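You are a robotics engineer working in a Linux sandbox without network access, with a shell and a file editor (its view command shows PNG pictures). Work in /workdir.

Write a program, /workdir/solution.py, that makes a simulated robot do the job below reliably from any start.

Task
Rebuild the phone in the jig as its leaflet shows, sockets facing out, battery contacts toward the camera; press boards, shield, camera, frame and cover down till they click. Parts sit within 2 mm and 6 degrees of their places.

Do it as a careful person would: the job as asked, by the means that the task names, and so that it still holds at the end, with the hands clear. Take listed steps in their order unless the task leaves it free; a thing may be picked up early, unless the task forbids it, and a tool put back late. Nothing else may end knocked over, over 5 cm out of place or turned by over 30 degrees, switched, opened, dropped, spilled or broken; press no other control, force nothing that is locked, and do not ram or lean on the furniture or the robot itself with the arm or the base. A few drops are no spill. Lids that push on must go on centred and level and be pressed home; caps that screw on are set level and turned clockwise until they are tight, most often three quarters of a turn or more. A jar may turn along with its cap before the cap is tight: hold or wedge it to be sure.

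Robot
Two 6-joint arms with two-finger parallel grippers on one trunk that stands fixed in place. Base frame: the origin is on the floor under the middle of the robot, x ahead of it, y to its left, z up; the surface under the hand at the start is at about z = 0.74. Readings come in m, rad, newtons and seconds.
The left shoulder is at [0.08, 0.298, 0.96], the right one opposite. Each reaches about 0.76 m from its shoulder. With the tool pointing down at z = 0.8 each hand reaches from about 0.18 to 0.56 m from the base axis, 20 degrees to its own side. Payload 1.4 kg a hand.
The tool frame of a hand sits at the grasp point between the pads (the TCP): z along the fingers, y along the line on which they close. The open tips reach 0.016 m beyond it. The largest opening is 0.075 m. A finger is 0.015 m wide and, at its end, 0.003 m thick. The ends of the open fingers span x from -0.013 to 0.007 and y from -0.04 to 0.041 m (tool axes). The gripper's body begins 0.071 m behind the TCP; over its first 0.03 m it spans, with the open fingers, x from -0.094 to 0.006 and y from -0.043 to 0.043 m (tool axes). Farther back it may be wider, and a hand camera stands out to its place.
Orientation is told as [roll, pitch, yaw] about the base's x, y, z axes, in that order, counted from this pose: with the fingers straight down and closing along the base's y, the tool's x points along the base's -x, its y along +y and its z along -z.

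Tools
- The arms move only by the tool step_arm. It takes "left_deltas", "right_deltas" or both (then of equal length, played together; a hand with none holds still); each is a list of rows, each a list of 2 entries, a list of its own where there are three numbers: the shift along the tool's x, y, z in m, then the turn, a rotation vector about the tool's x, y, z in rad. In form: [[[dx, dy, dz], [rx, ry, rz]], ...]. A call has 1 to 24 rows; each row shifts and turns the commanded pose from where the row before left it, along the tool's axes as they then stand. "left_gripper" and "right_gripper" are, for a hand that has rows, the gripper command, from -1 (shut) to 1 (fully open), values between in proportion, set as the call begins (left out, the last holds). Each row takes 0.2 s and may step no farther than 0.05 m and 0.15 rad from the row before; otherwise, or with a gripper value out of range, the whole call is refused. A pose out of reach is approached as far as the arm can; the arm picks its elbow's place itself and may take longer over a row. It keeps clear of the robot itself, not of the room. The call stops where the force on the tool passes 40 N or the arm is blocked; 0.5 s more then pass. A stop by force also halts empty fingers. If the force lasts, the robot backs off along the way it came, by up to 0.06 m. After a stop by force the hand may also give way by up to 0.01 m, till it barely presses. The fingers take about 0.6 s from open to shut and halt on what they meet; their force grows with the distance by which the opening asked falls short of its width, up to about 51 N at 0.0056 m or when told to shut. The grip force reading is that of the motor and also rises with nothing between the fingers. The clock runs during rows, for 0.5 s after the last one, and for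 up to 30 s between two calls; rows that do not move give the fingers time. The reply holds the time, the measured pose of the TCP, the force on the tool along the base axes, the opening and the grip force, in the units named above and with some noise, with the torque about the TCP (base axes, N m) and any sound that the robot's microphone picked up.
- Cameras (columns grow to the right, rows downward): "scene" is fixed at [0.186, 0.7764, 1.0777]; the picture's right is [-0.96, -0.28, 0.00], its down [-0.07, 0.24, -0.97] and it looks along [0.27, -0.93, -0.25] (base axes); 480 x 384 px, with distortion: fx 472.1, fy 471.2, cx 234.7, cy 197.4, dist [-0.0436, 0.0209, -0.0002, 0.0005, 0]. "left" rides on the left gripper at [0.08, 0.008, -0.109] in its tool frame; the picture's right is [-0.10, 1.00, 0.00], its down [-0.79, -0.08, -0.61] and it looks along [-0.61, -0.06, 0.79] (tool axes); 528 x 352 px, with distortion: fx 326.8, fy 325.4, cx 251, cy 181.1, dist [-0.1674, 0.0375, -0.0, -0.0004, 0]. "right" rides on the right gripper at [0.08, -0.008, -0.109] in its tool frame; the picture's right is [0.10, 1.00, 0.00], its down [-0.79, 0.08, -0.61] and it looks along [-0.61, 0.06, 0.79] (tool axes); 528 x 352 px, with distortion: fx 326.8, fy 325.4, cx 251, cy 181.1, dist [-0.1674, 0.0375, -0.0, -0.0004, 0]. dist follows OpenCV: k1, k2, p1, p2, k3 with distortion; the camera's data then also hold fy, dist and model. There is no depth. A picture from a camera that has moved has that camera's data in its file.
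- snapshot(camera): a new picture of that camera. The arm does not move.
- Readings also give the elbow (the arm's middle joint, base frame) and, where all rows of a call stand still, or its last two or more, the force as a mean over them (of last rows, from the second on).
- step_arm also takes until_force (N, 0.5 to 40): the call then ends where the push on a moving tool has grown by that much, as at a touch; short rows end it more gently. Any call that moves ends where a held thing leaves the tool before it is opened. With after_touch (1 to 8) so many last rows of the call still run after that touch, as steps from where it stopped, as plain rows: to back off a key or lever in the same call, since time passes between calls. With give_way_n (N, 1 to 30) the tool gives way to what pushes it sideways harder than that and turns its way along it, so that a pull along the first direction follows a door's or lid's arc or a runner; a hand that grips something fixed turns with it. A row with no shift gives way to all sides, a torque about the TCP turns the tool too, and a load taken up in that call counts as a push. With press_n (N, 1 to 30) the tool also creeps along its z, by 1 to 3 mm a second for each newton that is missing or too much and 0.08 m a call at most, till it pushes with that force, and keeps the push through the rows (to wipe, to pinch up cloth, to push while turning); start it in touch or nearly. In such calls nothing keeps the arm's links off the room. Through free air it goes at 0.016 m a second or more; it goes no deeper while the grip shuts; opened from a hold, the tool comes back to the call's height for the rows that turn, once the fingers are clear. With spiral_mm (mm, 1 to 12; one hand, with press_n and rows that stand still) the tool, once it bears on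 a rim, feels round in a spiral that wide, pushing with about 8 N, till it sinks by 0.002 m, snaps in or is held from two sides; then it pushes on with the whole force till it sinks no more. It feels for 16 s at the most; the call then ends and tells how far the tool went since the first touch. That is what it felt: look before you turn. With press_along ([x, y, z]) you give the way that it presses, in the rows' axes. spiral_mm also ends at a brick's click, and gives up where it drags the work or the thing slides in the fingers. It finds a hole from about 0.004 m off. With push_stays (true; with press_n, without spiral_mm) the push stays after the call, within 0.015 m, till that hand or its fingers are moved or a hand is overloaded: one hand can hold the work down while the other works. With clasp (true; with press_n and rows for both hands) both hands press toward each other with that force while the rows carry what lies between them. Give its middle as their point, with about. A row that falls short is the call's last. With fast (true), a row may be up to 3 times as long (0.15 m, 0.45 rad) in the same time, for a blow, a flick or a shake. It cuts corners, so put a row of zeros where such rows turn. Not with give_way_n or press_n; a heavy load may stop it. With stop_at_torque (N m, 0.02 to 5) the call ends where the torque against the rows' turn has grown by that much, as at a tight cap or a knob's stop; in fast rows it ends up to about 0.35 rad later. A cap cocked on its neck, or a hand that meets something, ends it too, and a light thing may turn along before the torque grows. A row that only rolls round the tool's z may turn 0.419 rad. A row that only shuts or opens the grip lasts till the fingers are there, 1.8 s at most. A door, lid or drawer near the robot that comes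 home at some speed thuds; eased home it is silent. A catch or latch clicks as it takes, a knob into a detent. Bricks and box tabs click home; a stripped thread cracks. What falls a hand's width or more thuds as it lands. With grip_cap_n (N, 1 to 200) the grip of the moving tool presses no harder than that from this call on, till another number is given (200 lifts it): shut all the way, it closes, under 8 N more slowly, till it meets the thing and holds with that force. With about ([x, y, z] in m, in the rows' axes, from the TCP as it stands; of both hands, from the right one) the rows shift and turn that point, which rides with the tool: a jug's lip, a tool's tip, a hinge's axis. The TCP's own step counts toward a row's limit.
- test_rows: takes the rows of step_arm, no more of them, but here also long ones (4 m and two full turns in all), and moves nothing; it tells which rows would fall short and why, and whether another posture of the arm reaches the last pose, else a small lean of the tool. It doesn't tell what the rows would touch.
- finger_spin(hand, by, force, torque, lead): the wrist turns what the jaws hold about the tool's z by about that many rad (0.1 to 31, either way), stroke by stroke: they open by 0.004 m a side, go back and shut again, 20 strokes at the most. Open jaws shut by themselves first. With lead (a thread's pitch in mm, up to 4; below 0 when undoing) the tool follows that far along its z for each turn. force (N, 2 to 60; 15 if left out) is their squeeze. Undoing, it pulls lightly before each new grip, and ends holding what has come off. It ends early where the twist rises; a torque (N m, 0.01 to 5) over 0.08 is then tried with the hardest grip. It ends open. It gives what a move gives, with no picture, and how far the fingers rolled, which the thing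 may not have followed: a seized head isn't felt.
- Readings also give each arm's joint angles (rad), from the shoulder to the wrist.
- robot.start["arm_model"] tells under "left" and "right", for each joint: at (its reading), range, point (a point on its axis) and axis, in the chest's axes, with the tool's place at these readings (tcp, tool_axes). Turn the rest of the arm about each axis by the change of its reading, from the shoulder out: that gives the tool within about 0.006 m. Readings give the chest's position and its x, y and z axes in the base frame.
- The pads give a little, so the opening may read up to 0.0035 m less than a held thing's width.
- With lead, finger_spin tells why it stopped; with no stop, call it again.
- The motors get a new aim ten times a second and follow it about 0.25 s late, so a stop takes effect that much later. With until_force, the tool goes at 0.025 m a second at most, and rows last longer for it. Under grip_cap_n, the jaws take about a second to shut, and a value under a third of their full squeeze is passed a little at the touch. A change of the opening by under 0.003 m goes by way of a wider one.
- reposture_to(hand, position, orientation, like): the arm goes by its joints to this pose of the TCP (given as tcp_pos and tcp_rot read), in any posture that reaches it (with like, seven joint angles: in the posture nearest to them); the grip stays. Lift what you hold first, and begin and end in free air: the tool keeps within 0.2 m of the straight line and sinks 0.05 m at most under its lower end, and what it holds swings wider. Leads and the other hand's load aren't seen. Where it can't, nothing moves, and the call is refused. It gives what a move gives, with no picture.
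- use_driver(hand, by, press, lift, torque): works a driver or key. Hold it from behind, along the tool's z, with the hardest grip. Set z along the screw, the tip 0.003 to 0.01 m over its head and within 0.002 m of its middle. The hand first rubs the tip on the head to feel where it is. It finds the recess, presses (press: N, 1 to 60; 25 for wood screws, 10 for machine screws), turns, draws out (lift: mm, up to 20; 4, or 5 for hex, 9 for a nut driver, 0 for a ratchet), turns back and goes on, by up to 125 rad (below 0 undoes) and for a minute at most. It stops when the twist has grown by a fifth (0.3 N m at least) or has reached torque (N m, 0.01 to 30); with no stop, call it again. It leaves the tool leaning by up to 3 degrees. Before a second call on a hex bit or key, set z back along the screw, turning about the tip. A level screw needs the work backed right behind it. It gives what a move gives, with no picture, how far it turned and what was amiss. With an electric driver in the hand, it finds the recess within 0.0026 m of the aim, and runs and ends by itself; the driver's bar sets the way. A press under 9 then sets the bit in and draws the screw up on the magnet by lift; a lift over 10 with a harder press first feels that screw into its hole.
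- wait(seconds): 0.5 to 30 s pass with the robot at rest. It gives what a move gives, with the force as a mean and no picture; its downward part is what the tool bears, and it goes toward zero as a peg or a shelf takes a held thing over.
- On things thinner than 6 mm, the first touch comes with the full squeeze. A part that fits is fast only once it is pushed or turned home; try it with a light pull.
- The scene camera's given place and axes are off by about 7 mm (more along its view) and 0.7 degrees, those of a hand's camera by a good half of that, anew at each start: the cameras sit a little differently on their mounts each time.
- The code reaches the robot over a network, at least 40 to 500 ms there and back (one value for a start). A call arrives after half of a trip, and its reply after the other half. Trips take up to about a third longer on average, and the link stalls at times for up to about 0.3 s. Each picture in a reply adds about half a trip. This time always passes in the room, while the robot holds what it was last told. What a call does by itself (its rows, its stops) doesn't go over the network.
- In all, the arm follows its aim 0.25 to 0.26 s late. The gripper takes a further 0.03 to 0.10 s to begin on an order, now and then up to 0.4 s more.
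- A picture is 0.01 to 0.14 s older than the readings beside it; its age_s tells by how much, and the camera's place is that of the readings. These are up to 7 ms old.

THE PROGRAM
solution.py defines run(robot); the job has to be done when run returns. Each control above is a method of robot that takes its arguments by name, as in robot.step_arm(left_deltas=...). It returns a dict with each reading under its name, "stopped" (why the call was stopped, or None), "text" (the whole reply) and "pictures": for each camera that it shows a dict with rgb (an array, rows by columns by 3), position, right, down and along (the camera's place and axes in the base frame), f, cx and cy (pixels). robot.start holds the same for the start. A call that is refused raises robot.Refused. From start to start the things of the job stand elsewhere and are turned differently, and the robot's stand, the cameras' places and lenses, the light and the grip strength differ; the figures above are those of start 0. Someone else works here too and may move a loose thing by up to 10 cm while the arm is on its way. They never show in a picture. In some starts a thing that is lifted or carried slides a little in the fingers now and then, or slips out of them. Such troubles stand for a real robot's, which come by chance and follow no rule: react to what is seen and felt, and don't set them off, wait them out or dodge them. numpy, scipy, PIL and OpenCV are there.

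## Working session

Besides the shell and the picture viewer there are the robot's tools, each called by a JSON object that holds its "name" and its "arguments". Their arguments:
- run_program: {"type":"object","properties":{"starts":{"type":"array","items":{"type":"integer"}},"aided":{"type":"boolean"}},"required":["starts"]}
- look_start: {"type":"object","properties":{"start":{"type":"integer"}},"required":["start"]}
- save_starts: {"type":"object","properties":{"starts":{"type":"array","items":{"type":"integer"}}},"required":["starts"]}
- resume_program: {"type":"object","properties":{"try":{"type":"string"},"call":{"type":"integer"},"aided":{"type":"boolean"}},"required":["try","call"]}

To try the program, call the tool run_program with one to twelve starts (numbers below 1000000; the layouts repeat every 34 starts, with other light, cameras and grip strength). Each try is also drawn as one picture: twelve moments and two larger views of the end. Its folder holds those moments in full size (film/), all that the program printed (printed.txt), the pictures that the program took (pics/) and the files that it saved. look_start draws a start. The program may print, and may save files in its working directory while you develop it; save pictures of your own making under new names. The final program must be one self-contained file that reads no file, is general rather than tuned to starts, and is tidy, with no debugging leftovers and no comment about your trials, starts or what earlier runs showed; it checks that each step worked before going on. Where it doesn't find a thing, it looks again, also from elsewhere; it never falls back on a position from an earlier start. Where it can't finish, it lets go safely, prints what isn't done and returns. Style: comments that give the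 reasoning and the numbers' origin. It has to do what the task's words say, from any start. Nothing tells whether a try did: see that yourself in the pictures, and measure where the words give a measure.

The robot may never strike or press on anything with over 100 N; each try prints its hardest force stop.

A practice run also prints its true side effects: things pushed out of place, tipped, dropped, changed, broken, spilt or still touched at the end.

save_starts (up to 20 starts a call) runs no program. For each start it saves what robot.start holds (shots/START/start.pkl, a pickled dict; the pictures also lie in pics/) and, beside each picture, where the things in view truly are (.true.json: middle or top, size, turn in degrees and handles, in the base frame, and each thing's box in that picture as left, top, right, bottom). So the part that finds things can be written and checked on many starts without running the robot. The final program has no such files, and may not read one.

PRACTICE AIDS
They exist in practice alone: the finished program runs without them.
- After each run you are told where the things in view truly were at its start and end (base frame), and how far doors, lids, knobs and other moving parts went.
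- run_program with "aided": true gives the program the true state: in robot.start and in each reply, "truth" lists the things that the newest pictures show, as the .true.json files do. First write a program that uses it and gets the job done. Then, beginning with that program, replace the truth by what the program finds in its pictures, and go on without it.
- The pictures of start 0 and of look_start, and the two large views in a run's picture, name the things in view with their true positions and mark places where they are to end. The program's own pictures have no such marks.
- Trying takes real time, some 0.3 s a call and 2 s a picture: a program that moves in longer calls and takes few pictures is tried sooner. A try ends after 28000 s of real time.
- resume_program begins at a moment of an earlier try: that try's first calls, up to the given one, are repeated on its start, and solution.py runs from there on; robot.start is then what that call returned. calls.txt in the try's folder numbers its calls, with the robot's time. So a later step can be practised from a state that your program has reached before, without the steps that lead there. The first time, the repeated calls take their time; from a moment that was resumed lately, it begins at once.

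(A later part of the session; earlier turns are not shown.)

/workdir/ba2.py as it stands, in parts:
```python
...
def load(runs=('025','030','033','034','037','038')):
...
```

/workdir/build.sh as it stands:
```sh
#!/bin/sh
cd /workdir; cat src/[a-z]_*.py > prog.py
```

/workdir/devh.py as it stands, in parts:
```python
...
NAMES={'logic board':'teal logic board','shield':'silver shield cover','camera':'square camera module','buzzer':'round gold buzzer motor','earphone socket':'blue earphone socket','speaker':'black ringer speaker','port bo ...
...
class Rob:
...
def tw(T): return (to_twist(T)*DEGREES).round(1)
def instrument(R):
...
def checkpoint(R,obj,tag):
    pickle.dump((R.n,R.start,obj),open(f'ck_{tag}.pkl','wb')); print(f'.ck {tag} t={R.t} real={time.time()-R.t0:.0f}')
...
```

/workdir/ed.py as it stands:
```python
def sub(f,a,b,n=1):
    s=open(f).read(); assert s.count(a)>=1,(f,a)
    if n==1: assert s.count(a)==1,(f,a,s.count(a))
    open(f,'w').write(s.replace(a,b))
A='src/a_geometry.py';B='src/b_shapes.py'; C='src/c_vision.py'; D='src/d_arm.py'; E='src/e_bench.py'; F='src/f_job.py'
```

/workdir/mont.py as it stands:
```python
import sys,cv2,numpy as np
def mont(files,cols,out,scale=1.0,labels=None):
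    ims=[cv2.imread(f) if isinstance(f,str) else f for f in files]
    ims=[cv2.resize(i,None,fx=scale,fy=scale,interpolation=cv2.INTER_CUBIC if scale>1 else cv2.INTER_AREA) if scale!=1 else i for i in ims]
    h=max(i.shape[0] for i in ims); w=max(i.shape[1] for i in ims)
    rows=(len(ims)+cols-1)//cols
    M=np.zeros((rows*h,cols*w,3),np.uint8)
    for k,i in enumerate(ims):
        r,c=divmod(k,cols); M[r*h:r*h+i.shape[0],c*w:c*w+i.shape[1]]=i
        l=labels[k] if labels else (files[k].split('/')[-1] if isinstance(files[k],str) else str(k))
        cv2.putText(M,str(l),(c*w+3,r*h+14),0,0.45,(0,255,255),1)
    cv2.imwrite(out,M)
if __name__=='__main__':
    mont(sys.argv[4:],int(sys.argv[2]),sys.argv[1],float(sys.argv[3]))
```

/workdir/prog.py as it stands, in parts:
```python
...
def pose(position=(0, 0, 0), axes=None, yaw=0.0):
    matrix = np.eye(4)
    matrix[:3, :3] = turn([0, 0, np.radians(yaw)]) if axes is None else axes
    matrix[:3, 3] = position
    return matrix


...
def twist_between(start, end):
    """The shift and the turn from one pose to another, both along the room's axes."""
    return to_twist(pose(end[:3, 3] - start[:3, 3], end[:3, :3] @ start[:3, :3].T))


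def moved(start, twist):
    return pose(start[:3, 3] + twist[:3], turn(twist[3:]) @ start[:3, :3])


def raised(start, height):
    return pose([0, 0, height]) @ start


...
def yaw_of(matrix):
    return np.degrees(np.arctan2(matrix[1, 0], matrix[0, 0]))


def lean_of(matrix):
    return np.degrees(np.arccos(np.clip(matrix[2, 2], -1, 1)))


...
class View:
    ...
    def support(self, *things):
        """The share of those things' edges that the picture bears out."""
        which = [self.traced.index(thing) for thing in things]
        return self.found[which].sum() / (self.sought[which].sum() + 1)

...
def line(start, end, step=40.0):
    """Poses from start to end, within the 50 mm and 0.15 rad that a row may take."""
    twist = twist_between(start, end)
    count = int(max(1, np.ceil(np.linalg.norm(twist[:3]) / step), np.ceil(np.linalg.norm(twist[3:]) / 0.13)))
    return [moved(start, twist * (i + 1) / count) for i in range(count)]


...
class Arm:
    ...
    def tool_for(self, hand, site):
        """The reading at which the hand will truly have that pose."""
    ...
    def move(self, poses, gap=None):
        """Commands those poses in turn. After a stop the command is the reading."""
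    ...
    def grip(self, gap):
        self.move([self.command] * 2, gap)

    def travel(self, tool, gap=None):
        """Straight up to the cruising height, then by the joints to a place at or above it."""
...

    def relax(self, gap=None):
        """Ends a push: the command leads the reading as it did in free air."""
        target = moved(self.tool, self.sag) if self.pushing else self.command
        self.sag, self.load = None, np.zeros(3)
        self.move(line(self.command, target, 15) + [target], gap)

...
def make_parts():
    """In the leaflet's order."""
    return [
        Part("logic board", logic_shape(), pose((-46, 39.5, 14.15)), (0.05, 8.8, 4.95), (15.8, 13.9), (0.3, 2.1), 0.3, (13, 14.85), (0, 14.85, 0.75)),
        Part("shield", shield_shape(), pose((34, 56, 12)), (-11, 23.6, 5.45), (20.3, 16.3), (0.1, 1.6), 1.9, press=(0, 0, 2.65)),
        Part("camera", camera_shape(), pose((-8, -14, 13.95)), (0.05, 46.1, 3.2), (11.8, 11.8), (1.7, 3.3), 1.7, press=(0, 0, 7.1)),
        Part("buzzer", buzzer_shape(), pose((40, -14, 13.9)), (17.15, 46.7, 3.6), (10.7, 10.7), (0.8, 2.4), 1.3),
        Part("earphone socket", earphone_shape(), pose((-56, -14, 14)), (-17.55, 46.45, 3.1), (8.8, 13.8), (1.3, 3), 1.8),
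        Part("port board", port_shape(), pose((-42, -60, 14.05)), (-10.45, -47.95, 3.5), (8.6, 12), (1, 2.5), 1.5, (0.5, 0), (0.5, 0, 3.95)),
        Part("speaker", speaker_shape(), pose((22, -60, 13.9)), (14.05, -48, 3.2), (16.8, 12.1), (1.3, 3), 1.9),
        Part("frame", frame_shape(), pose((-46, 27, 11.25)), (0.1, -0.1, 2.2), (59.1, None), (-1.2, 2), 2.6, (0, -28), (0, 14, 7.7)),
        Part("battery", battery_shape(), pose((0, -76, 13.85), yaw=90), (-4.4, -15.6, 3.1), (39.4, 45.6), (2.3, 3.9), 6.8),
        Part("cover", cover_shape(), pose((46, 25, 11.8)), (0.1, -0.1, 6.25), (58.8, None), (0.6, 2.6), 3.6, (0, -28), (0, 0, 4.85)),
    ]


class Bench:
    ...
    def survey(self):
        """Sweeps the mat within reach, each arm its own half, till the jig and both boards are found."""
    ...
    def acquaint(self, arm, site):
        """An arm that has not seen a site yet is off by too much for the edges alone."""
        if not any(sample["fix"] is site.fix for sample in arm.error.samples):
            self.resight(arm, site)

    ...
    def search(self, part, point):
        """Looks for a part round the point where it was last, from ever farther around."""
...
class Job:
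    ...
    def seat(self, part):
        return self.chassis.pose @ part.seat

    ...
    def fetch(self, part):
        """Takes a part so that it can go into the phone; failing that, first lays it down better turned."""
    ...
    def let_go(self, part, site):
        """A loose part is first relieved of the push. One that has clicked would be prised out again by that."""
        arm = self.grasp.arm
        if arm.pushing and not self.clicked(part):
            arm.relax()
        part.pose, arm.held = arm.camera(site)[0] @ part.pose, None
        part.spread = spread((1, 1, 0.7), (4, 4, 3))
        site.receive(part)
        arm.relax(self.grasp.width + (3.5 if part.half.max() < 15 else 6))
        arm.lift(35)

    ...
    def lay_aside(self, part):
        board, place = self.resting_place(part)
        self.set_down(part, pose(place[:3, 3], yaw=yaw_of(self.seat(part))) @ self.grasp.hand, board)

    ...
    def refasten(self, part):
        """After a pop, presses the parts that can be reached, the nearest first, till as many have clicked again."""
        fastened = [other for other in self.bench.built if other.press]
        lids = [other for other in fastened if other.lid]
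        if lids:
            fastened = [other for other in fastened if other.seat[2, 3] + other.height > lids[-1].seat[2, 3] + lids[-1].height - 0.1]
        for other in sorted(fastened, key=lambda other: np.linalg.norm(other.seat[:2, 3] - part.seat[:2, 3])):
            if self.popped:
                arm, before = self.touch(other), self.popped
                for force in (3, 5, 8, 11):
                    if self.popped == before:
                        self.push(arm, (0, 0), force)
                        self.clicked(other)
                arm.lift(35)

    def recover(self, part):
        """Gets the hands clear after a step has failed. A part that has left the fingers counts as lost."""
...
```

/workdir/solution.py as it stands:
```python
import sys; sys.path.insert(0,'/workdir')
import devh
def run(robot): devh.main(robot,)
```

```bash
cd /workdir; for r in runs/0[23]*; do f=$r/printed.txt; [ -f $f ] || continue; echo "$r: $(grep -h "^=====\|heard" $f | sed "s/=====/|/; s/.*heard: //; s/'\]//" | tr '\n' ' ' | cut -c1-400)"; done
```

```text
runs/020_start0: | frame 3 4.6 snap | battery 69 118.8 | cover 157 220.8 
runs/021_start41: | logic board 6 24.6 snap | shield 39 65.3 snap | camera 80 104.2 snap | buzzer 135 160.9 
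runs/022_start41: 
runs/023_start41: | logic board snap | shield snap pop 
runs/024_start41: snap [('teal logic b', [0.532, -0.002, 0.77], -90.0, 0, [0.768, 0.773]), ('silver shiel', [0.546, 0.009, 0.771], -88.0, 2, [0.769, 0.773])] 
runs/025_start41: | logic board snap | shield snap | camera snap | buzzer | earphone socket | port board snap | speaker | frame snap | battery pop pop | cover snap 
runs/026_start41: 
runs/027_start41: 
runs/028_start42: 
runs/028_start43: 
runs/029_start43: 
runs/030_start34: | camera snap | buzzer pop 
runs/031_start34: | buzzer 
runs/032_start34: | buzzer 
runs/033_start34: | buzzer | earphone socket 
runs/034_start35: | logic board snap | shield snap | camera snap | buzzer | earphone socket | port board snap | speaker | frame snap | battery | cover snap 
runs/035_start34: 
runs/036_start34: 
runs/037_start34: | speaker 
runs/038_start47: | logic board snap | shield snap | camera snap | buzzer | earphone socket | port board snap | speaker | frame snap | battery 
runs/039_start3: | logic board snap | shield snap pop snap | camera snap | buzzer | earphone socket | port board snap | speaker | frame pop snap snap | battery | cover snap 
```

```bash
cd /workdir; cat zz.py; ls runs/039_start3/z | tr '\n' ' '; python3 zz.py 039 fra p 110 80 3 3 506 520 528 536 544 550
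```

```text
"""zz.py RUN name|- mode half_x half_y scale cols looks..."""
import sys,glob
from devh import *
from mont import mont
run,name,mode,hx,hy,sc,cols=sys.argv[1:8]
ims=[zoom(loadview(glob.glob(f'runs/{run}*/z/{int(k):03d}.pkl')[0]),None if name=='-' else name,(int(hx),int(hy)),float(sc),mode) for k in sys.argv[8:]]
mont(ims,int(cols),'v/m.png',1,sys.argv[8:])
009.pkl 015.pkl 022.pkl 024.pkl 027.pkl 030.pkl 034.pkl 039.pkl 041.pkl 043.pkl 048.pkl 059.pkl 061.pkl 064.pkl 069.pkl 077.pkl 083.pkl 088.pkl 093.pkl 095.pkl 100.pkl 112.pkl 118.pkl 131.pkl 137.pkl 141.pkl 159.pkl 163.pkl 174.pkl 178.pkl 180.pkl 183.pkl 186.pkl 190.pkl 196.pkl 201.pkl 203.pkl 208.pkl 213.pkl 224.pkl 228.pkl 230.pkl 237.pkl 239.pkl 241.pkl 244.pkl 248.pkl 253.pkl 257.pkl 262.pkl 264.pkl 267.pkl 270.pkl 275.pkl 277.pkl 281.pkl 285.pkl 296.pkl 307.pkl 309.pkl 315.pkl 320.pkl 322.pkl 324.pkl 330.pkl 338.pkl 344.pkl 348.pkl 353.pkl 355.pkl 357.pkl 361.pkl 367.pkl 369.pkl 372.pkl 379.pkl 385.pkl 391.pkl 397.pkl 399.pkl 401.pkl 408.pkl 411.pkl 413.pkl 416.pkl 419.pkl 429.pkl 435.pkl 441.pkl 447.pkl 453.pkl 458.pkl 463.pkl 465.pkl 468.pkl 471.pkl 479.pkl 481.pkl 484.pkl 488.pkl 499.pkl 506.pkl 513.pkl 520.pkl 528.pkl 536.pkl 544.pkl 550.pkl 552.pkl 554.pkl 560.pkl 571.pkl 579.pkl 583.pkl 587.pkl 593.pkl 598.pkl 601.pkl 603.pkl 607.pkl 613.pkl 616.pkl 620.pkl 624.pkl 627.pkl 629.pkl 632.pkl 635.pkl 640.pkl 646.pkl 652.pkl 658.pkl 664.pkl 670.pkl 676.pkl 682.pkl 687.pkl 689.pkl 691.pkl 701.pkl 712.pkl 714.pkl 716.pkl 719.pkl 723.pkl 734.pkl 749.pkl 756.pkl 764.pkl 772.pkl 780.pkl 786.pkl 788.pkl 
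```

View /workdir/v/m.png

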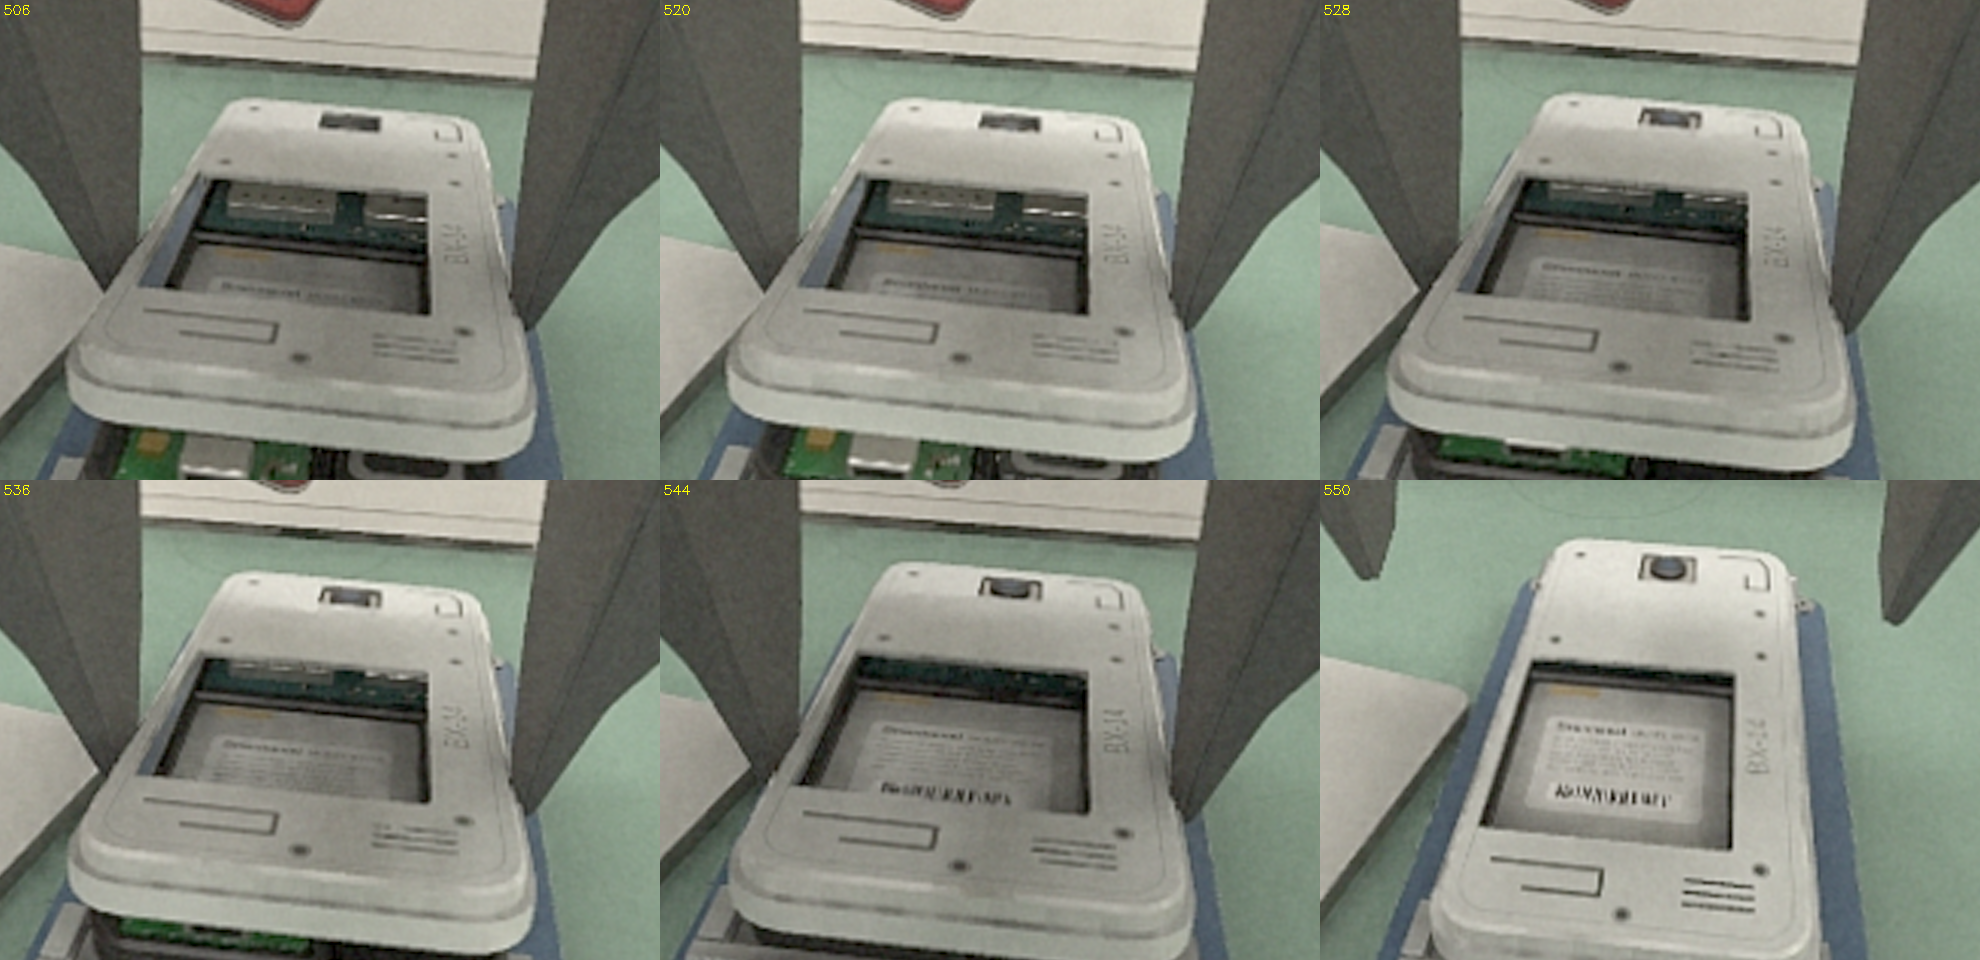

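```bash
cd /workdir; for r in 034 038; do grep -v '^$' runs/$r*/printed.txt | awk '/===== battery/,/===== cover/' | grep '^\.look\|^hover\|^rubbed\|INSPECT\|TRUTH.*battery' | cut -c1-150 | head -24; echo; done; python3 - <<'EOF'
import json,glob
for f in glob.glob('/workdir/shots/3/pics/*true.json'):
    d=json.load(open(f))
    d=d if isinstance(d,list) else d.get('things',d)
    for t in d:
        if 'battery' in t['name'] or 'frame' in t['name'] or 'cover' in t['name']: print(t)
    break
EOF
python3 zz.py 039 bat pdr 75 55 4 1 676 682 687 689
```

```text
.look[587]  edge [ 0.7  1.4 49.   0.3  0.7  0.2] F [-4.6 -3.5 -0.3] tips [-0.1 -0.2  3. ] 38.9
.look[598]  edge [ 1.2 -0.5 12.4 -0.2 -0.3 -0. ] F [-1.  -0.3 -0.9] tips [-0.1 -0.2  3. ] 38.9
.look[605]  edge [-0.1  0.2 10.7 -0.1 -0.1  0. ] F [-2.  -1.7  0.7] tips [-0.1 -0.1  3. ] 38.9
hover[605]  edge [-0.1  0.2 10.7 -0.1 -0.1  0. ] F [-2.  -1.7  0.7] tips [-0.1 -0.1  3. ] 38.9
.look[611]  edge [-0.3 -0.1  6.1 -0.2 -0.4 -0.3] F [-6.5 -4.6  1.3] tips [-0.  -0.1  3. ] 38.9
.look[615]  edge [ 0.  -0.2  3.5 -0.3 -0.5 -0.2] F [4.1 4.1 1.8] tips [-0.  -0.1  3. ] 38.9
rubbed[615]  edge [ 0.  -0.2  3.5 -0.3 -0.5 -0.2] F [4.1 4.1 1.8] tips [-0.  -0.1  3. ] 38.9
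INSPECT[622] battery [-0.5  0.1  0.6  0.4 -0.   0.1] sd [0.2 0.2 0.2 0.2 0.3 0.3] False 0
   TRUTH[622] battery xy [ 0.7 -0.5] yaw 0.0 tilt 0 [0.767, 0.774] chassis [0.523, -0.002, 0.767] -90.0

.look[723]  edge [ 4.5 -2.6 49.2 -0.2  0.1  0.2] F [-3.3 -3.  -0.4] tips [-0.  -0.3  2.6] 39.0
.look[728]  edge [-0.6  0.3 13.3 -0.2 -0.2 -0.3] F [1.7 1.6 0.2] tips [-0.  -0.3  2.6] 39.0
.look[731]  edge [-0.1 -0.6  8.  -0.5 -0.4 -0.3] F [-1.1 -1.1  1.7] tips [-0.  -0.3  2.6] 39.0
hover[731]  edge [-0.1 -0.6  8.  -0.5 -0.4 -0.3] F [-1.1 -1.1  1.7] tips [-0.  -0.3  2.6] 39.0
.look[737]  edge [-0.4  0.1  4.6 -0.2 -0.4  0. ] F [0.6 0.5 1.6] tips [-0.  -0.2  2.6] 39.0
.look[743]  edge [-0.4  0.2  4.4  0.  -0.3 -0. ] F [1.  0.2 4. ] tips [-0.  -0.3  2.6] 39.0
.look[749]  edge [-0.4  0.3  4.4 -0.  -0.3 -0. ] F [-1.   0.2  3.9] tips [ 0.  -0.3  2.7] 39.0
.look[755]  edge [-0.4  0.3  4.3  0.1 -0.3 -0.1] F [-4.2 -1.2  4.1] tips [ 0.  -0.3  2.7] 39.0
.look[759]  edge [-0.4  0.3  4.3  0.  -0.3 -0.1] F [-0.1  1.1  4.5] tips [ 0.  -0.3  2.7] 39.0
.look[765]  edge [-0.4  0.4  4.3  0.1 -0.4 -0.1] F [-2.  -0.1  5.6] tips [ 0.  -0.3  2.7] 39.0
.look[771]  edge [-0.4  0.3  4.3  0.  -0.4 -0.1] F [-1.2  0.1  6.2] tips [ 0.  -0.4  2.7] 39.0
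.look[777]  edge [-0.4  0.3  4.3 -0.  -0.4 -0.1] F [-1.7 -0.6  4.4] tips [ 0.  -0.4  2.7] 39.0
.look[783]  edge [-0.4  0.3  4.2  0.  -0.4 -0.1] F [0.7 0.8 6.4] tips [ 0.  -0.4  2.7] 39.0
.look[789]  edge [-0.5  0.3  4.3  0.  -0.5 -0.1] F [0.6 1.7 7.2] tips [ 0.  -0.4  2.8] 39.0
.look[795]  edge [-0.4  0.3  4.3  0.  -0.5 -0.1] F [-0.7  1.3  6.6] tips [ 0.  -0.4  2.8] 39.0
.look[801]  edge [-0.4  0.3  4.3  0.  -0.5 -0. ] F [0.1 0.5 6.8] tips [ 0.  -0.4  2.8] 39.0
.look[807]  edge [-0.4  0.4  4.3  0.  -0.5 -0. ] F [-1.4  0.7  5.7] tips [ 0.  -0.4  2.8] 39.0
.look[810]  edge [-0.4  0.4  4.2  0.  -0.5  0. ] F [-0.2  3.1  7. ] tips [ 0.  -0.5  2.8] 39.0
   TRUTH[810] battery xy [-0.3  1.5] yaw 0.0 tilt 0 [0.771, 0.778] chassis [0.573, -0.052, 0.767] -90.0
.look[814]  edge [ 1.9 -4.  33.5 -1.3 -1.3 -0. ] F [ 9.3  5.1 -0.5] tips [-0.  -0.5  2.8] 39.0
.look[820]  edge [-0.6  0.7 17.3  0.7  0.5 -0. ] F [0.1 0.5 0.9] tips [-0.  -0.5  2.8] 39.0
.look[825]  edge [ 0.1 -0.1  8.2  0.2  0.2  0. ] F [-2.8 -0.8  0.8] tips [-0.  -0.5  2.8] 39.0
hover[825]  edge [ 0.1 -0.1  8.2  0.2  0.2  0. ] F [-2.8 -0.8  0.8] tips [-0.  -0.5  2.8] 39.0
.look[831]  edge [-0.   0.8  8.1  0.4  0.4  0.1] F [-0.1 -1.   0.4] tips [-0.  -0.5  2.8] 39.0

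{'name': 'slim black battery', 'centre': [0.433, -0.29, 0.757], 'size': [0.04, 0.046, 0.006], 'yaw': 31.0, 'tilt': 0, 'foot_top_z': [0.754, 0.76], 'box': [278, 234, 304, 244]}
{'name': 'silver shield cover', 'centre': [0.585, 0.047, 0.753], 'size': [0.02, 0.016, 0.003], 'yaw': -102.0, 'tilt': 0, 'foot_top_z': [0.752, 0.755], 'box': [147, 289, 163, 297]}
{'name': 'white middle frame', 'centre': [0.498, -0.198, 0.755], 'size': [0.059, 0.119, 0.008], 'yaw': -59.0, 'tilt': 0, 'foot_top_z': [0.751, 0.759], 'box': [218, 243, 282, 259]}
{'name': 'red back cover', 'centre': [0.543, -0.278, 0.755], 'size': [0.059, 0.119, 0.005], 'yaw': -59.0, 'tilt': 0, 'foot_top_z': [0.752, 0.757], 'box': [209, 232, 268, 244]}
```

View /workdir/v/m.png

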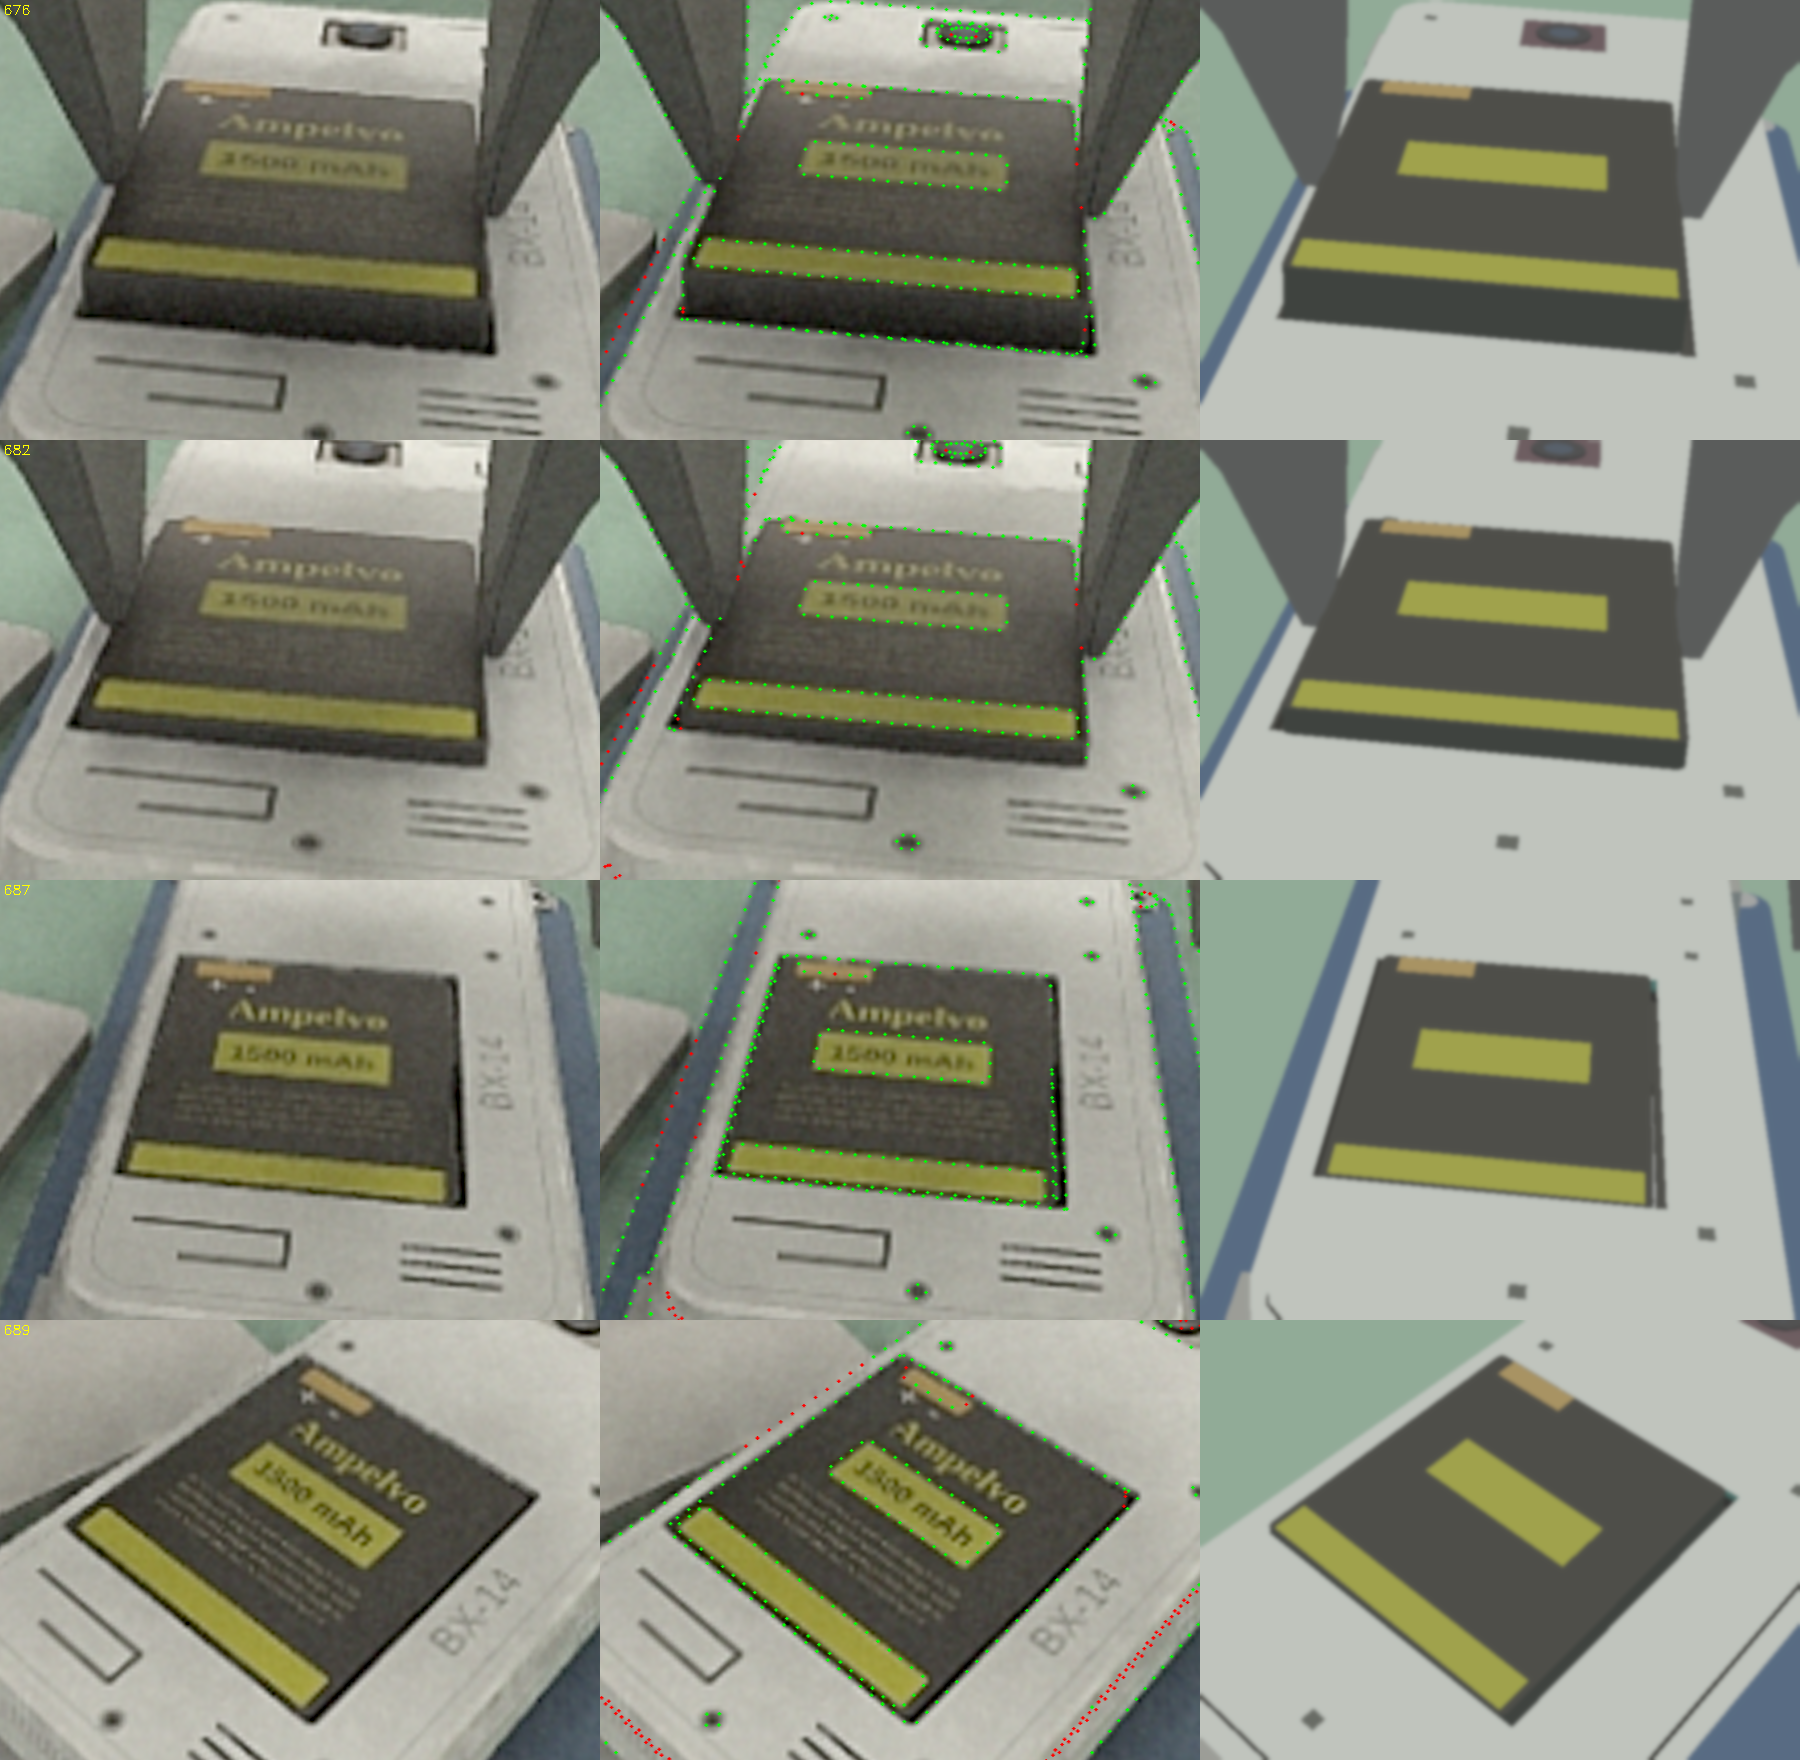

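```bash
cd /workdir; cp -r src old/src_040; cp prog.py old/prog_039.py; cp prog.py solution_fallback.py; cat > e1.py <<'EOF'
from ed import *
sub(E,'(-4.4, -15.6, 3.1), (39.4, 45.6), (2.3, 3.9), 6.8)','(-4.4, -15.7, 3.5), (39.4, 45.6), (2.3, 3.9), 6.4)')
sub(F,'''        arm.relax(self.grasp.width + (3.5 if part.half.max() < 15 else 6))
''','''        # The shield's finger has only 2.6 mm of room before the logic board's can.
        arm.grip(self.grasp.width + (2.6 if part.name == "shield" else 3.5 if part.half.max() < 15 else 6))
''')
sub(D,'def relax(self, gap=None):','def relax(self):')
sub(D,'self.move(line(self.command, target, 15) + [target], gap)','self.move(line(self.command, target, 15) + [target])')
sub(F,'''the nearest first, till as many have clicked again."""''','''its neighbours first, till as many have clicked again."""''')
sub(F,'key=lambda other: np.linalg.norm(other.seat[:2, 3] - part.seat[:2, 3])):','key=lambda other: (other is part, np.linalg.norm(other.seat[:2, 3] - part.seat[:2, 3]))):')
EOF
python3 e1.py; cat > exp13.py <<'EOF'
"""drops"""
from devh import *
import devh
devh.MAXFAIL=100
def drop(J,R,share):
    g=J.grasp; arm=g.arm; p=g.part
    if share:
        J.bench.acquaint(arm,J.jig)
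        goal=arm.tool_for(raised(J.seat(p)@g.hand,45),J.jig)
        arm.travel(moved(arm.command,share*twist_between(arm.command,goal)))
    arm.grip(g.width+5); arm.grip(g.width-3)
    J.recover(p); print(f'DROPPED[{R.n}]',p.name,tw(p.pose))
def show(R,p):
    t=R.truth.get(NAMES[p.name]); print('   truth',t and (t['n'],t['centre'],t['yaw'],t['tilt'],t['foot_top_z']),'est',p.pose[:3,3].round(1),round(yaw_of(p.pose)),round(lean_of(p.pose)))
def regain(J,R,p):
    for k in range(5):
        try:
            if p.carried: print('REGAINED',p.name); return True
            if p.site is None: J.bench.search(p,p.pose[:3,3]); show(R,p)
            else: J.fetch(p)
        except Trouble as t:
            print('trouble',t); show(R,p); J.recover(p)
            if 'not to be found' in str(t): break
    print('LOST',p.name); return p.carried
def main(robot,plan):
    R=Rob(robot); instrument(R); J=Job(R)
    spot0=Bench.spot
    def spot(b,arm,part,view):
        t0=time.process_time(); f=spot0(b,arm,part,view); print(f' spot[{R.n}] {time.process_time()-t0:.1f}s',f and (round(f.merit,1),round(f.support(f.traced[0]),2))); return f
    Bench.spot=spot
    J.bench.survey()
    for i,shares in plan:
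        p=J.bench.parts[i]; print('=====',p.name)
        try:
            regain(J,R,p)
            for s in shares:
                if not p.carried: break
                drop(J,R,s); checkpoint(R,J,f'{R.n}'); regain(J,R,p)
            if p.carried: J.lay_aside(p) if i>6 else drop(J,R,0)
        except Exception: traceback.print_exc(file=sys.stdout); break
    print(f'END calls {R.n} real {time.time()-R.t0:.0f}'); print('\n'*3000)
EOF
./build.sh; printf "import sys; sys.path.insert(0,'/workdir')\nimport exp13\ndef run(robot): exp13.main(robot,[(2,[0,0.5]),(6,[0,0.7]),(1,[0]),(4,[1.0]),(8,[0]),(7,[0])])\n" > solution.py; python3 -c "import exp13"
```

```text
(no output)
```

{"name": "run_program", "arguments": {"starts": [36], "aided": true}}

```text
start 36: the program ran to its end; ended at 785 s after 557 calls; force stops 0; side effects: none; picture: runs/040_start36/film.png
truly, at the start (base frame, m): blue earphone socket middle [0.488, 0.298, 0.756], turned -120.0 degrees; round gold buzzer motor middle [0.44, 0.215, 0.756], turned -120.0 degrees; black ringer speaker middle [0.409, 0.253, 0.756], turned -120.0 degrees; slim black battery middle [0.34, -0.09, 0.757], turned -22.0 degrees; teal logic board middle [0.529, 0.262, 0.756], turned -120.0 degrees; silver shield cover middle [0.503, 0.185, 0.753], turned -120.0 degrees; square camera module middle [0.464, 0.256, 0.758], turned -120.0 degrees; green port board middle [0.441, 0.309, 0.756], turned -120.0 degrees; white middle frame middle [0.452, -0.086, 0.755], turned -112.0 degrees; red back cover middle [0.416, -0.171, 0.755], turned -112.0 degrees; white parts board middle [0.472, 0.242, 0.747], turned -120.0 degrees; cracked display middle [0.453, 0.453, 0.756], turned -90.0 degrees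; black spares board middle [0.453, 0.453, 0.747], turned -90.0 degrees; grey parts board middle [0.41, -0.119, 0.749], turned -112.0 degrees; stripped grey chassis middle [0.523, 0.048, 0.767], turned -90.0 degrees; red scrap tray middle [0.578, 0.438, 0.75], turned -90.0 degrees
truly, at the end (base frame, m): blue earphone socket middle [0.566, 0.067, 0.772], turned -96.0 degrees; round gold buzzer motor middle [0.44, 0.215, 0.756], turned -120.0 degrees; black ringer speaker middle [0.461, 0.132, 0.742], turned 156.0 degrees; slim black battery middle [0.34, -0.089, 0.757], turned -94.0 degrees; teal logic board middle [0.529, 0.262, 0.756], turned -120.0 degrees; silver shield cover middle [0.502, 0.186, 0.753], turned -120.0 degrees; square camera module middle [0.467, 0.226, 0.75], turned 4.0 degrees; green port board middle [0.441, 0.309, 0.756], turned -120.0 degrees; white middle frame middle [0.452, -0.084, 0.762], turned -97.0 degrees; red back cover middle [0.416, -0.171, 0.755], turned -112.0 degrees; grey parts board middle [0.41, -0.119, 0.749], turned -112.0 degrees; stripped grey chassis middle [0.523, 0.048, 0.767], turned -90.0 degrees; white parts board middle [0.472, 0.242, 0.747], turned -120.0 degrees; phone rebuild leaflet middle [0.767, 0.102, 0.873], turned -78.0 degrees
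```

```bash
cd /workdir; grep -v '^$\|^ look\|^  creep\|^  steer\|^  weigh\|^\.\|^ sight' runs/040*/printed.txt | cut -c1-190
```

```text
===== camera
pick[12] camera left 0 30
picked[48] tip [-0.1 -0.2  2.1] rot [-0.1 -0.1  0.6] 11.0
REGAINED camera
RECOVER[50] 8.0
   TRUTH[50] camera xy [-208.1 -103.1] yaw -30.0 tilt 0 [0.754, 0.762] chassis [0.523, 0.048, 0.767] -90.0
DROPPED[50] camera [ 470.2  254.1  799.2    0.4    0.1 -125.7]
SEARCH[50]
 spot[52] 5.2s (np.float64(11.6), np.float64(0.56))
FOUND[52] [471.6 250.  753.4   1.1   0.8  67.1]
   TRUTH[52] camera xy [-208.1 -103.1] yaw -30.0 tilt 0 [0.754, 0.762] chassis [0.523, 0.048, 0.767] -90.0
   truth (52, [0.466, 0.256, 0.758], -120.0, 0, [0.754, 0.762]) est [471.6 250.  753.4] 67 1
pick[52] camera left -90 20
picked[81] tip [-1.3  0.3  2.1] rot [-1.5 -2.5  0.7] 11.0
SETDOWN[81]
pick[105] camera left 0 30
picked[118] tip [-0.2 -1.4  2.8] rot [ 0.5 -0.2  1.2] 11.0
REGAINED camera
RECOVER[121] 8.200000000000001
   TRUTH[121] camera xy [-105.   -37.1] yaw 190.0 tilt 0 [0.74, 0.748] chassis [0.523, 0.048, 0.767] -90.0
DROPPED[121] camera [524.5 129.3 807.5   0.1   0.2 -96.1]
SEARCH[121]
 spot[123] 5.1s (np.float64(16.7), np.float64(0.73))
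FOUND[123] [528.9 148.2 739.8   0.3   0.9   8.9]
   TRUTH[123] camera xy [-105.   -37.1] yaw 190.0 tilt 0 [0.74, 0.748] chassis [0.523, 0.048, 0.767] -90.0
   truth (123, [0.532, 0.153, 0.744], 100.0, 0, [0.74, 0.748]) est [528.9 148.2 739.8] 9 1
pick[123] camera left -90 20
picked[175] tip [-0.   0.1  1.7] rot [-1.7  2.1  0.5] 11.0
SETDOWN[175]
pick[189] camera left 0 30
picked[202] tip [-0.2 -1.6  2.3] rot [ 0.  -0.4  0.4] 11.0
REGAINED camera
RECOVER[204] 8.0
   TRUTH[204] camera xy [-178.   -93.1] yaw 90.0 tilt 0 [0.746, 0.754] chassis [0.523, 0.048, 0.767] -90.0
DROPPED[205] camera [480.7 224.2 779.3   0.1   1.4 -94.4]
===== speaker
pick[205] speaker left 0 20
picked[232] tip [-0.1 -0.5  2.2] rot [ 0.7 -0.1 -0.1] 16.0
REGAINED speaker
RECOVER[234] 14.0
   TRUTH[234] speaker xy [-219.1  -67. ] yaw -30.0 tilt 0 [0.754, 0.759] chassis [0.523, 0.048, 0.767] -90.0
DROPPED[234] speaker [ 413.2  256.1  795.9   -0.3    1.1 -124.6]
SEARCH[234]
 spot[236] 4.4s (np.float64(31.4), np.float64(0.83))
FOUND[236] [414.5 251.3 753.2   0.2  -0.5  56. ]
   TRUTH[236] speaker xy [-219.1  -67. ] yaw -30.0 tilt 0 [0.754, 0.759] chassis [0.523, 0.048, 0.767] -90.0
   truth (236, [0.408, 0.253, 0.756], -120.0, 0, [0.754, 0.759]) est [414.5 251.3 753.2] 56 0
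pick[236] speaker left -90 20
picked[249] tip [0.6 0.  1.3] rot [ 0.3 -1.1 -0.2] 11.6
SETDOWN[249]
pick[277] speaker left 0 20
picked[291] tip [-0.  -1.2  1.8] rot [ 0.8 -0.2 -0.1] 16.0
REGAINED speaker
RECOVER[294] 14.0
   TRUTH[294] speaker xy [-94.  -6.] yaw -81.0 tilt 0 [0.74, 0.745] chassis [0.523, 0.048, 0.767] -90.0
DROPPED[294] speaker [470.   92.  804.4  -0.5   0.3 -94.2]
SEARCH[294]
 spot[296] 5.0s (np.float64(28.9), np.float64(0.89))
FOUND[296] [ 464.5  128.7  740.3    0.6    0.1 -175.8]
   TRUTH[296] speaker xy [-94.  -6.] yaw -81.0 tilt 0 [0.74, 0.745] chassis [0.523, 0.048, 0.767] -90.0
   truth (296, [0.469, 0.128, 0.742], -171.0, 0, [0.74, 0.745]) est [464.5 128.7 740.3] -176 0
pick[296] speaker left 0 20
picked[308] tip [ 0.  -1.2  2.8] rot [ 0.9 -0.9 -0.5] 16.0
REGAINED speaker
RECOVER[310] 14.0
   TRUTH[310] speaker xy [-98. -14.] yaw 246.0 tilt 0 [0.74, 0.745] chassis [0.523, 0.048, 0.767] -90.0
DROPPED[311] speaker [ 456.7  132.5  768.    -1.1    2.6 -174.6]
===== shield
pick[311] shield left 0 25
picked[342] tip [-0.4  2.2  1. ] rot [ 0.8  0.5 -0.1] 19.6
REGAINED shield
RECOVER[344] 17.6
   TRUTH[344] shield xy [-127.   -44.6] yaw -30.0 tilt 0 [0.752, 0.755] chassis [0.523, 0.048, 0.767] -90.0
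DROPPED[344] shield [ 500.5  183.7  792.4   -0.9    0.5 -125.6]
SEARCH[344]
 spot[346] 3.6s None
 spot[348] 3.8s (np.float64(5.6), np.float64(0.55))
FOUND[348] [668.3 221.  740.    0.7   0.5 -79.5]
   TRUTH[348] shield xy [-127.   -44.6] yaw -30.0 tilt 0 [0.752, 0.755] chassis [0.523, 0.048, 0.767] -90.0
   truth (348, [0.502, 0.186, 0.753], -120.0, 0, [0.752, 0.755]) est [668.3 221.  740. ] -79 1
pick[348] shield left 0 35
trouble the white board was not where it had been
   truth (352, [0.502, 0.186, 0.753], -120.0, 0, [0.752, 0.755]) est [668.3 221.  740. ] -80 1
RECOVER[352] 75.0
   TRUTH[352] shield xy [-127.   -44.6] yaw -30.0 tilt 0 [0.752, 0.755] chassis [0.523, 0.048, 0.767] -90.0
pick[352] shield left 0 35
trouble the white board was not where it had been
   truth (356, [0.502, 0.186, 0.753], -120.0, 0, [0.752, 0.755]) est [668.2 221.  740. ] -80 1
RECOVER[356] 75.0
   TRUTH[356] shield xy [-127.   -44.6] yaw -30.0 tilt 0 [0.752, 0.755] chassis [0.523, 0.048, 0.767] -90.0
pick[356] shield left 0 35
trouble the white board was not where it had been
   truth (360, [0.502, 0.186, 0.753], -120.0, 0, [0.752, 0.755]) est [668.3 221.  740. ] -80 1
RECOVER[360] 74.39999999999999
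   TRUTH[360] shield xy [-127.   -44.6] yaw -30.0 tilt 0 [0.752, 0.755] chassis [0.523, 0.048, 0.767] -90.0
pick[360] shield left 0 35
trouble the white board was not where it had been
   truth (364, [0.502, 0.186, 0.753], -120.0, 0, [0.752, 0.755]) est [668.4 221.  740. ] -80 1
RECOVER[364] 74.80000000000001
   TRUTH[364] shield xy [-127.   -44.6] yaw -30.0 tilt 0 [0.752, 0.755] chassis [0.523, 0.048, 0.767] -90.0
LOST shield
===== earphone socket
pick[364] earphone socket left 0 30
picked[382] tip [0.  0.6 2. ] rot [ 0.3 -0.2 -0.1] 7.6
REGAINED earphone socket
RECOVER[385] 5.6
   TRUTH[385] earphone socket xy [ 0.6 -0.5] yaw -2.0 tilt 0 [0.767, 0.772] chassis [0.523, 0.048, 0.767] -90.0
DROPPED[385] earphone socket [559.6  58.7 817.7  -0.3  -0.6 -94.4]
SEARCH[385]
 spot[387] 4.6s (np.float64(10.6), np.float64(0.65))
FOUND[387] [560.4  57.5 767.4   1.6  -2.3 -97.7]
   TRUTH[387] earphone socket xy [ 0.6 -0.5] yaw -2.0 tilt 0 [0.767, 0.772] chassis [0.523, 0.048, 0.767] -90.0
   truth (387, [0.569, 0.065, 0.77], -92.0, 0, [0.767, 0.772]) est [560.4  57.5 767.4] -98 3
pick[387] earphone socket left 0 30
picked[402] tip [-0.5  1.   2.1] rot [-0.7 -1.9 -0.1] 8.0
REGAINED earphone socket
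RECOVER[404] 5.6
   TRUTH[404] earphone socket xy [-1.5 -3.5] yaw -6.0 tilt 13 [0.768, 0.776] chassis [0.523, 0.048, 0.767] -90.0
DROPPED[404] earphone socket [552.9  60.9 792.3   1.5   2.1 -97.4]
===== battery
pick[404] battery left -90 20
picked[437] tip [0.5 0.2 3. ] rot [ 0.4 -0.4  0.2] 45.0
REGAINED battery
RECOVER[439] 43.0
   TRUTH[439] battery xy [ 140.4 -168.3] yaw 68.0 tilt 0 [0.754, 0.76] chassis [0.523, 0.048, 0.767] -90.0
DROPPED[439] battery [319.8 -80.4 793.3  -0.1   0.7 -27. ]
SEARCH[439]
 spot[442] 3.6s (np.float64(78.2), np.float64(0.91))
FOUND[442] [337.1 -91.1 753.2   0.3  -0.1 -23.1]
   TRUTH[442] battery xy [ 140.4 -168.3] yaw 68.0 tilt 0 [0.754, 0.76] chassis [0.523, 0.048, 0.767] -90.0
   truth (442, [0.339, -0.088, 0.757], -22.0, 0, [0.754, 0.76]) est [337.1 -91.1 753.2] -23 0
pick[442] battery left -90 20
picked[468] tip [-0.3  0.2  2.5] rot [0.6 0.3 0. ] 45.0
REGAINED battery
SETDOWN[468]
===== frame
pick[479] frame left 0 20
picked[503] tip [-0.1 -0.   0. ] rot [-0.3 -0.4  0.4] 58.0
REGAINED frame
RECOVER[505] 56.0
   TRUTH[505] frame xy [127.9 -67.9] yaw -23.0 tilt 5 [0.75, 0.763] chassis [0.523, 0.048, 0.767] -90.0
DROPPED[505] frame [ 431.9  -85.6  794.8    0.3    0.2 -117.2]
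SEARCH[505]
 spot[508] 3.6s (np.float64(120.5), np.float64(0.7))
FOUND[508] [ 454.2  -84.6  750.1   -1.2   -1.6 -114.4]
   TRUTH[508] frame xy [127.9 -67.9] yaw -23.0 tilt 5 [0.75, 0.763] chassis [0.523, 0.048, 0.767] -90.0
   truth (508, [0.455, -0.08, 0.756], -113.0, 5, [0.75, 0.763]) est [454.2 -84.6 750.1] -114 2
pick[508] frame left 0 20
picked[538] tip [-0.8 -2.1  1.5] rot [-1.   6.7 -1.5] 58.0
REGAINED frame
SETDOWN[538]
END calls 557 real 870
```

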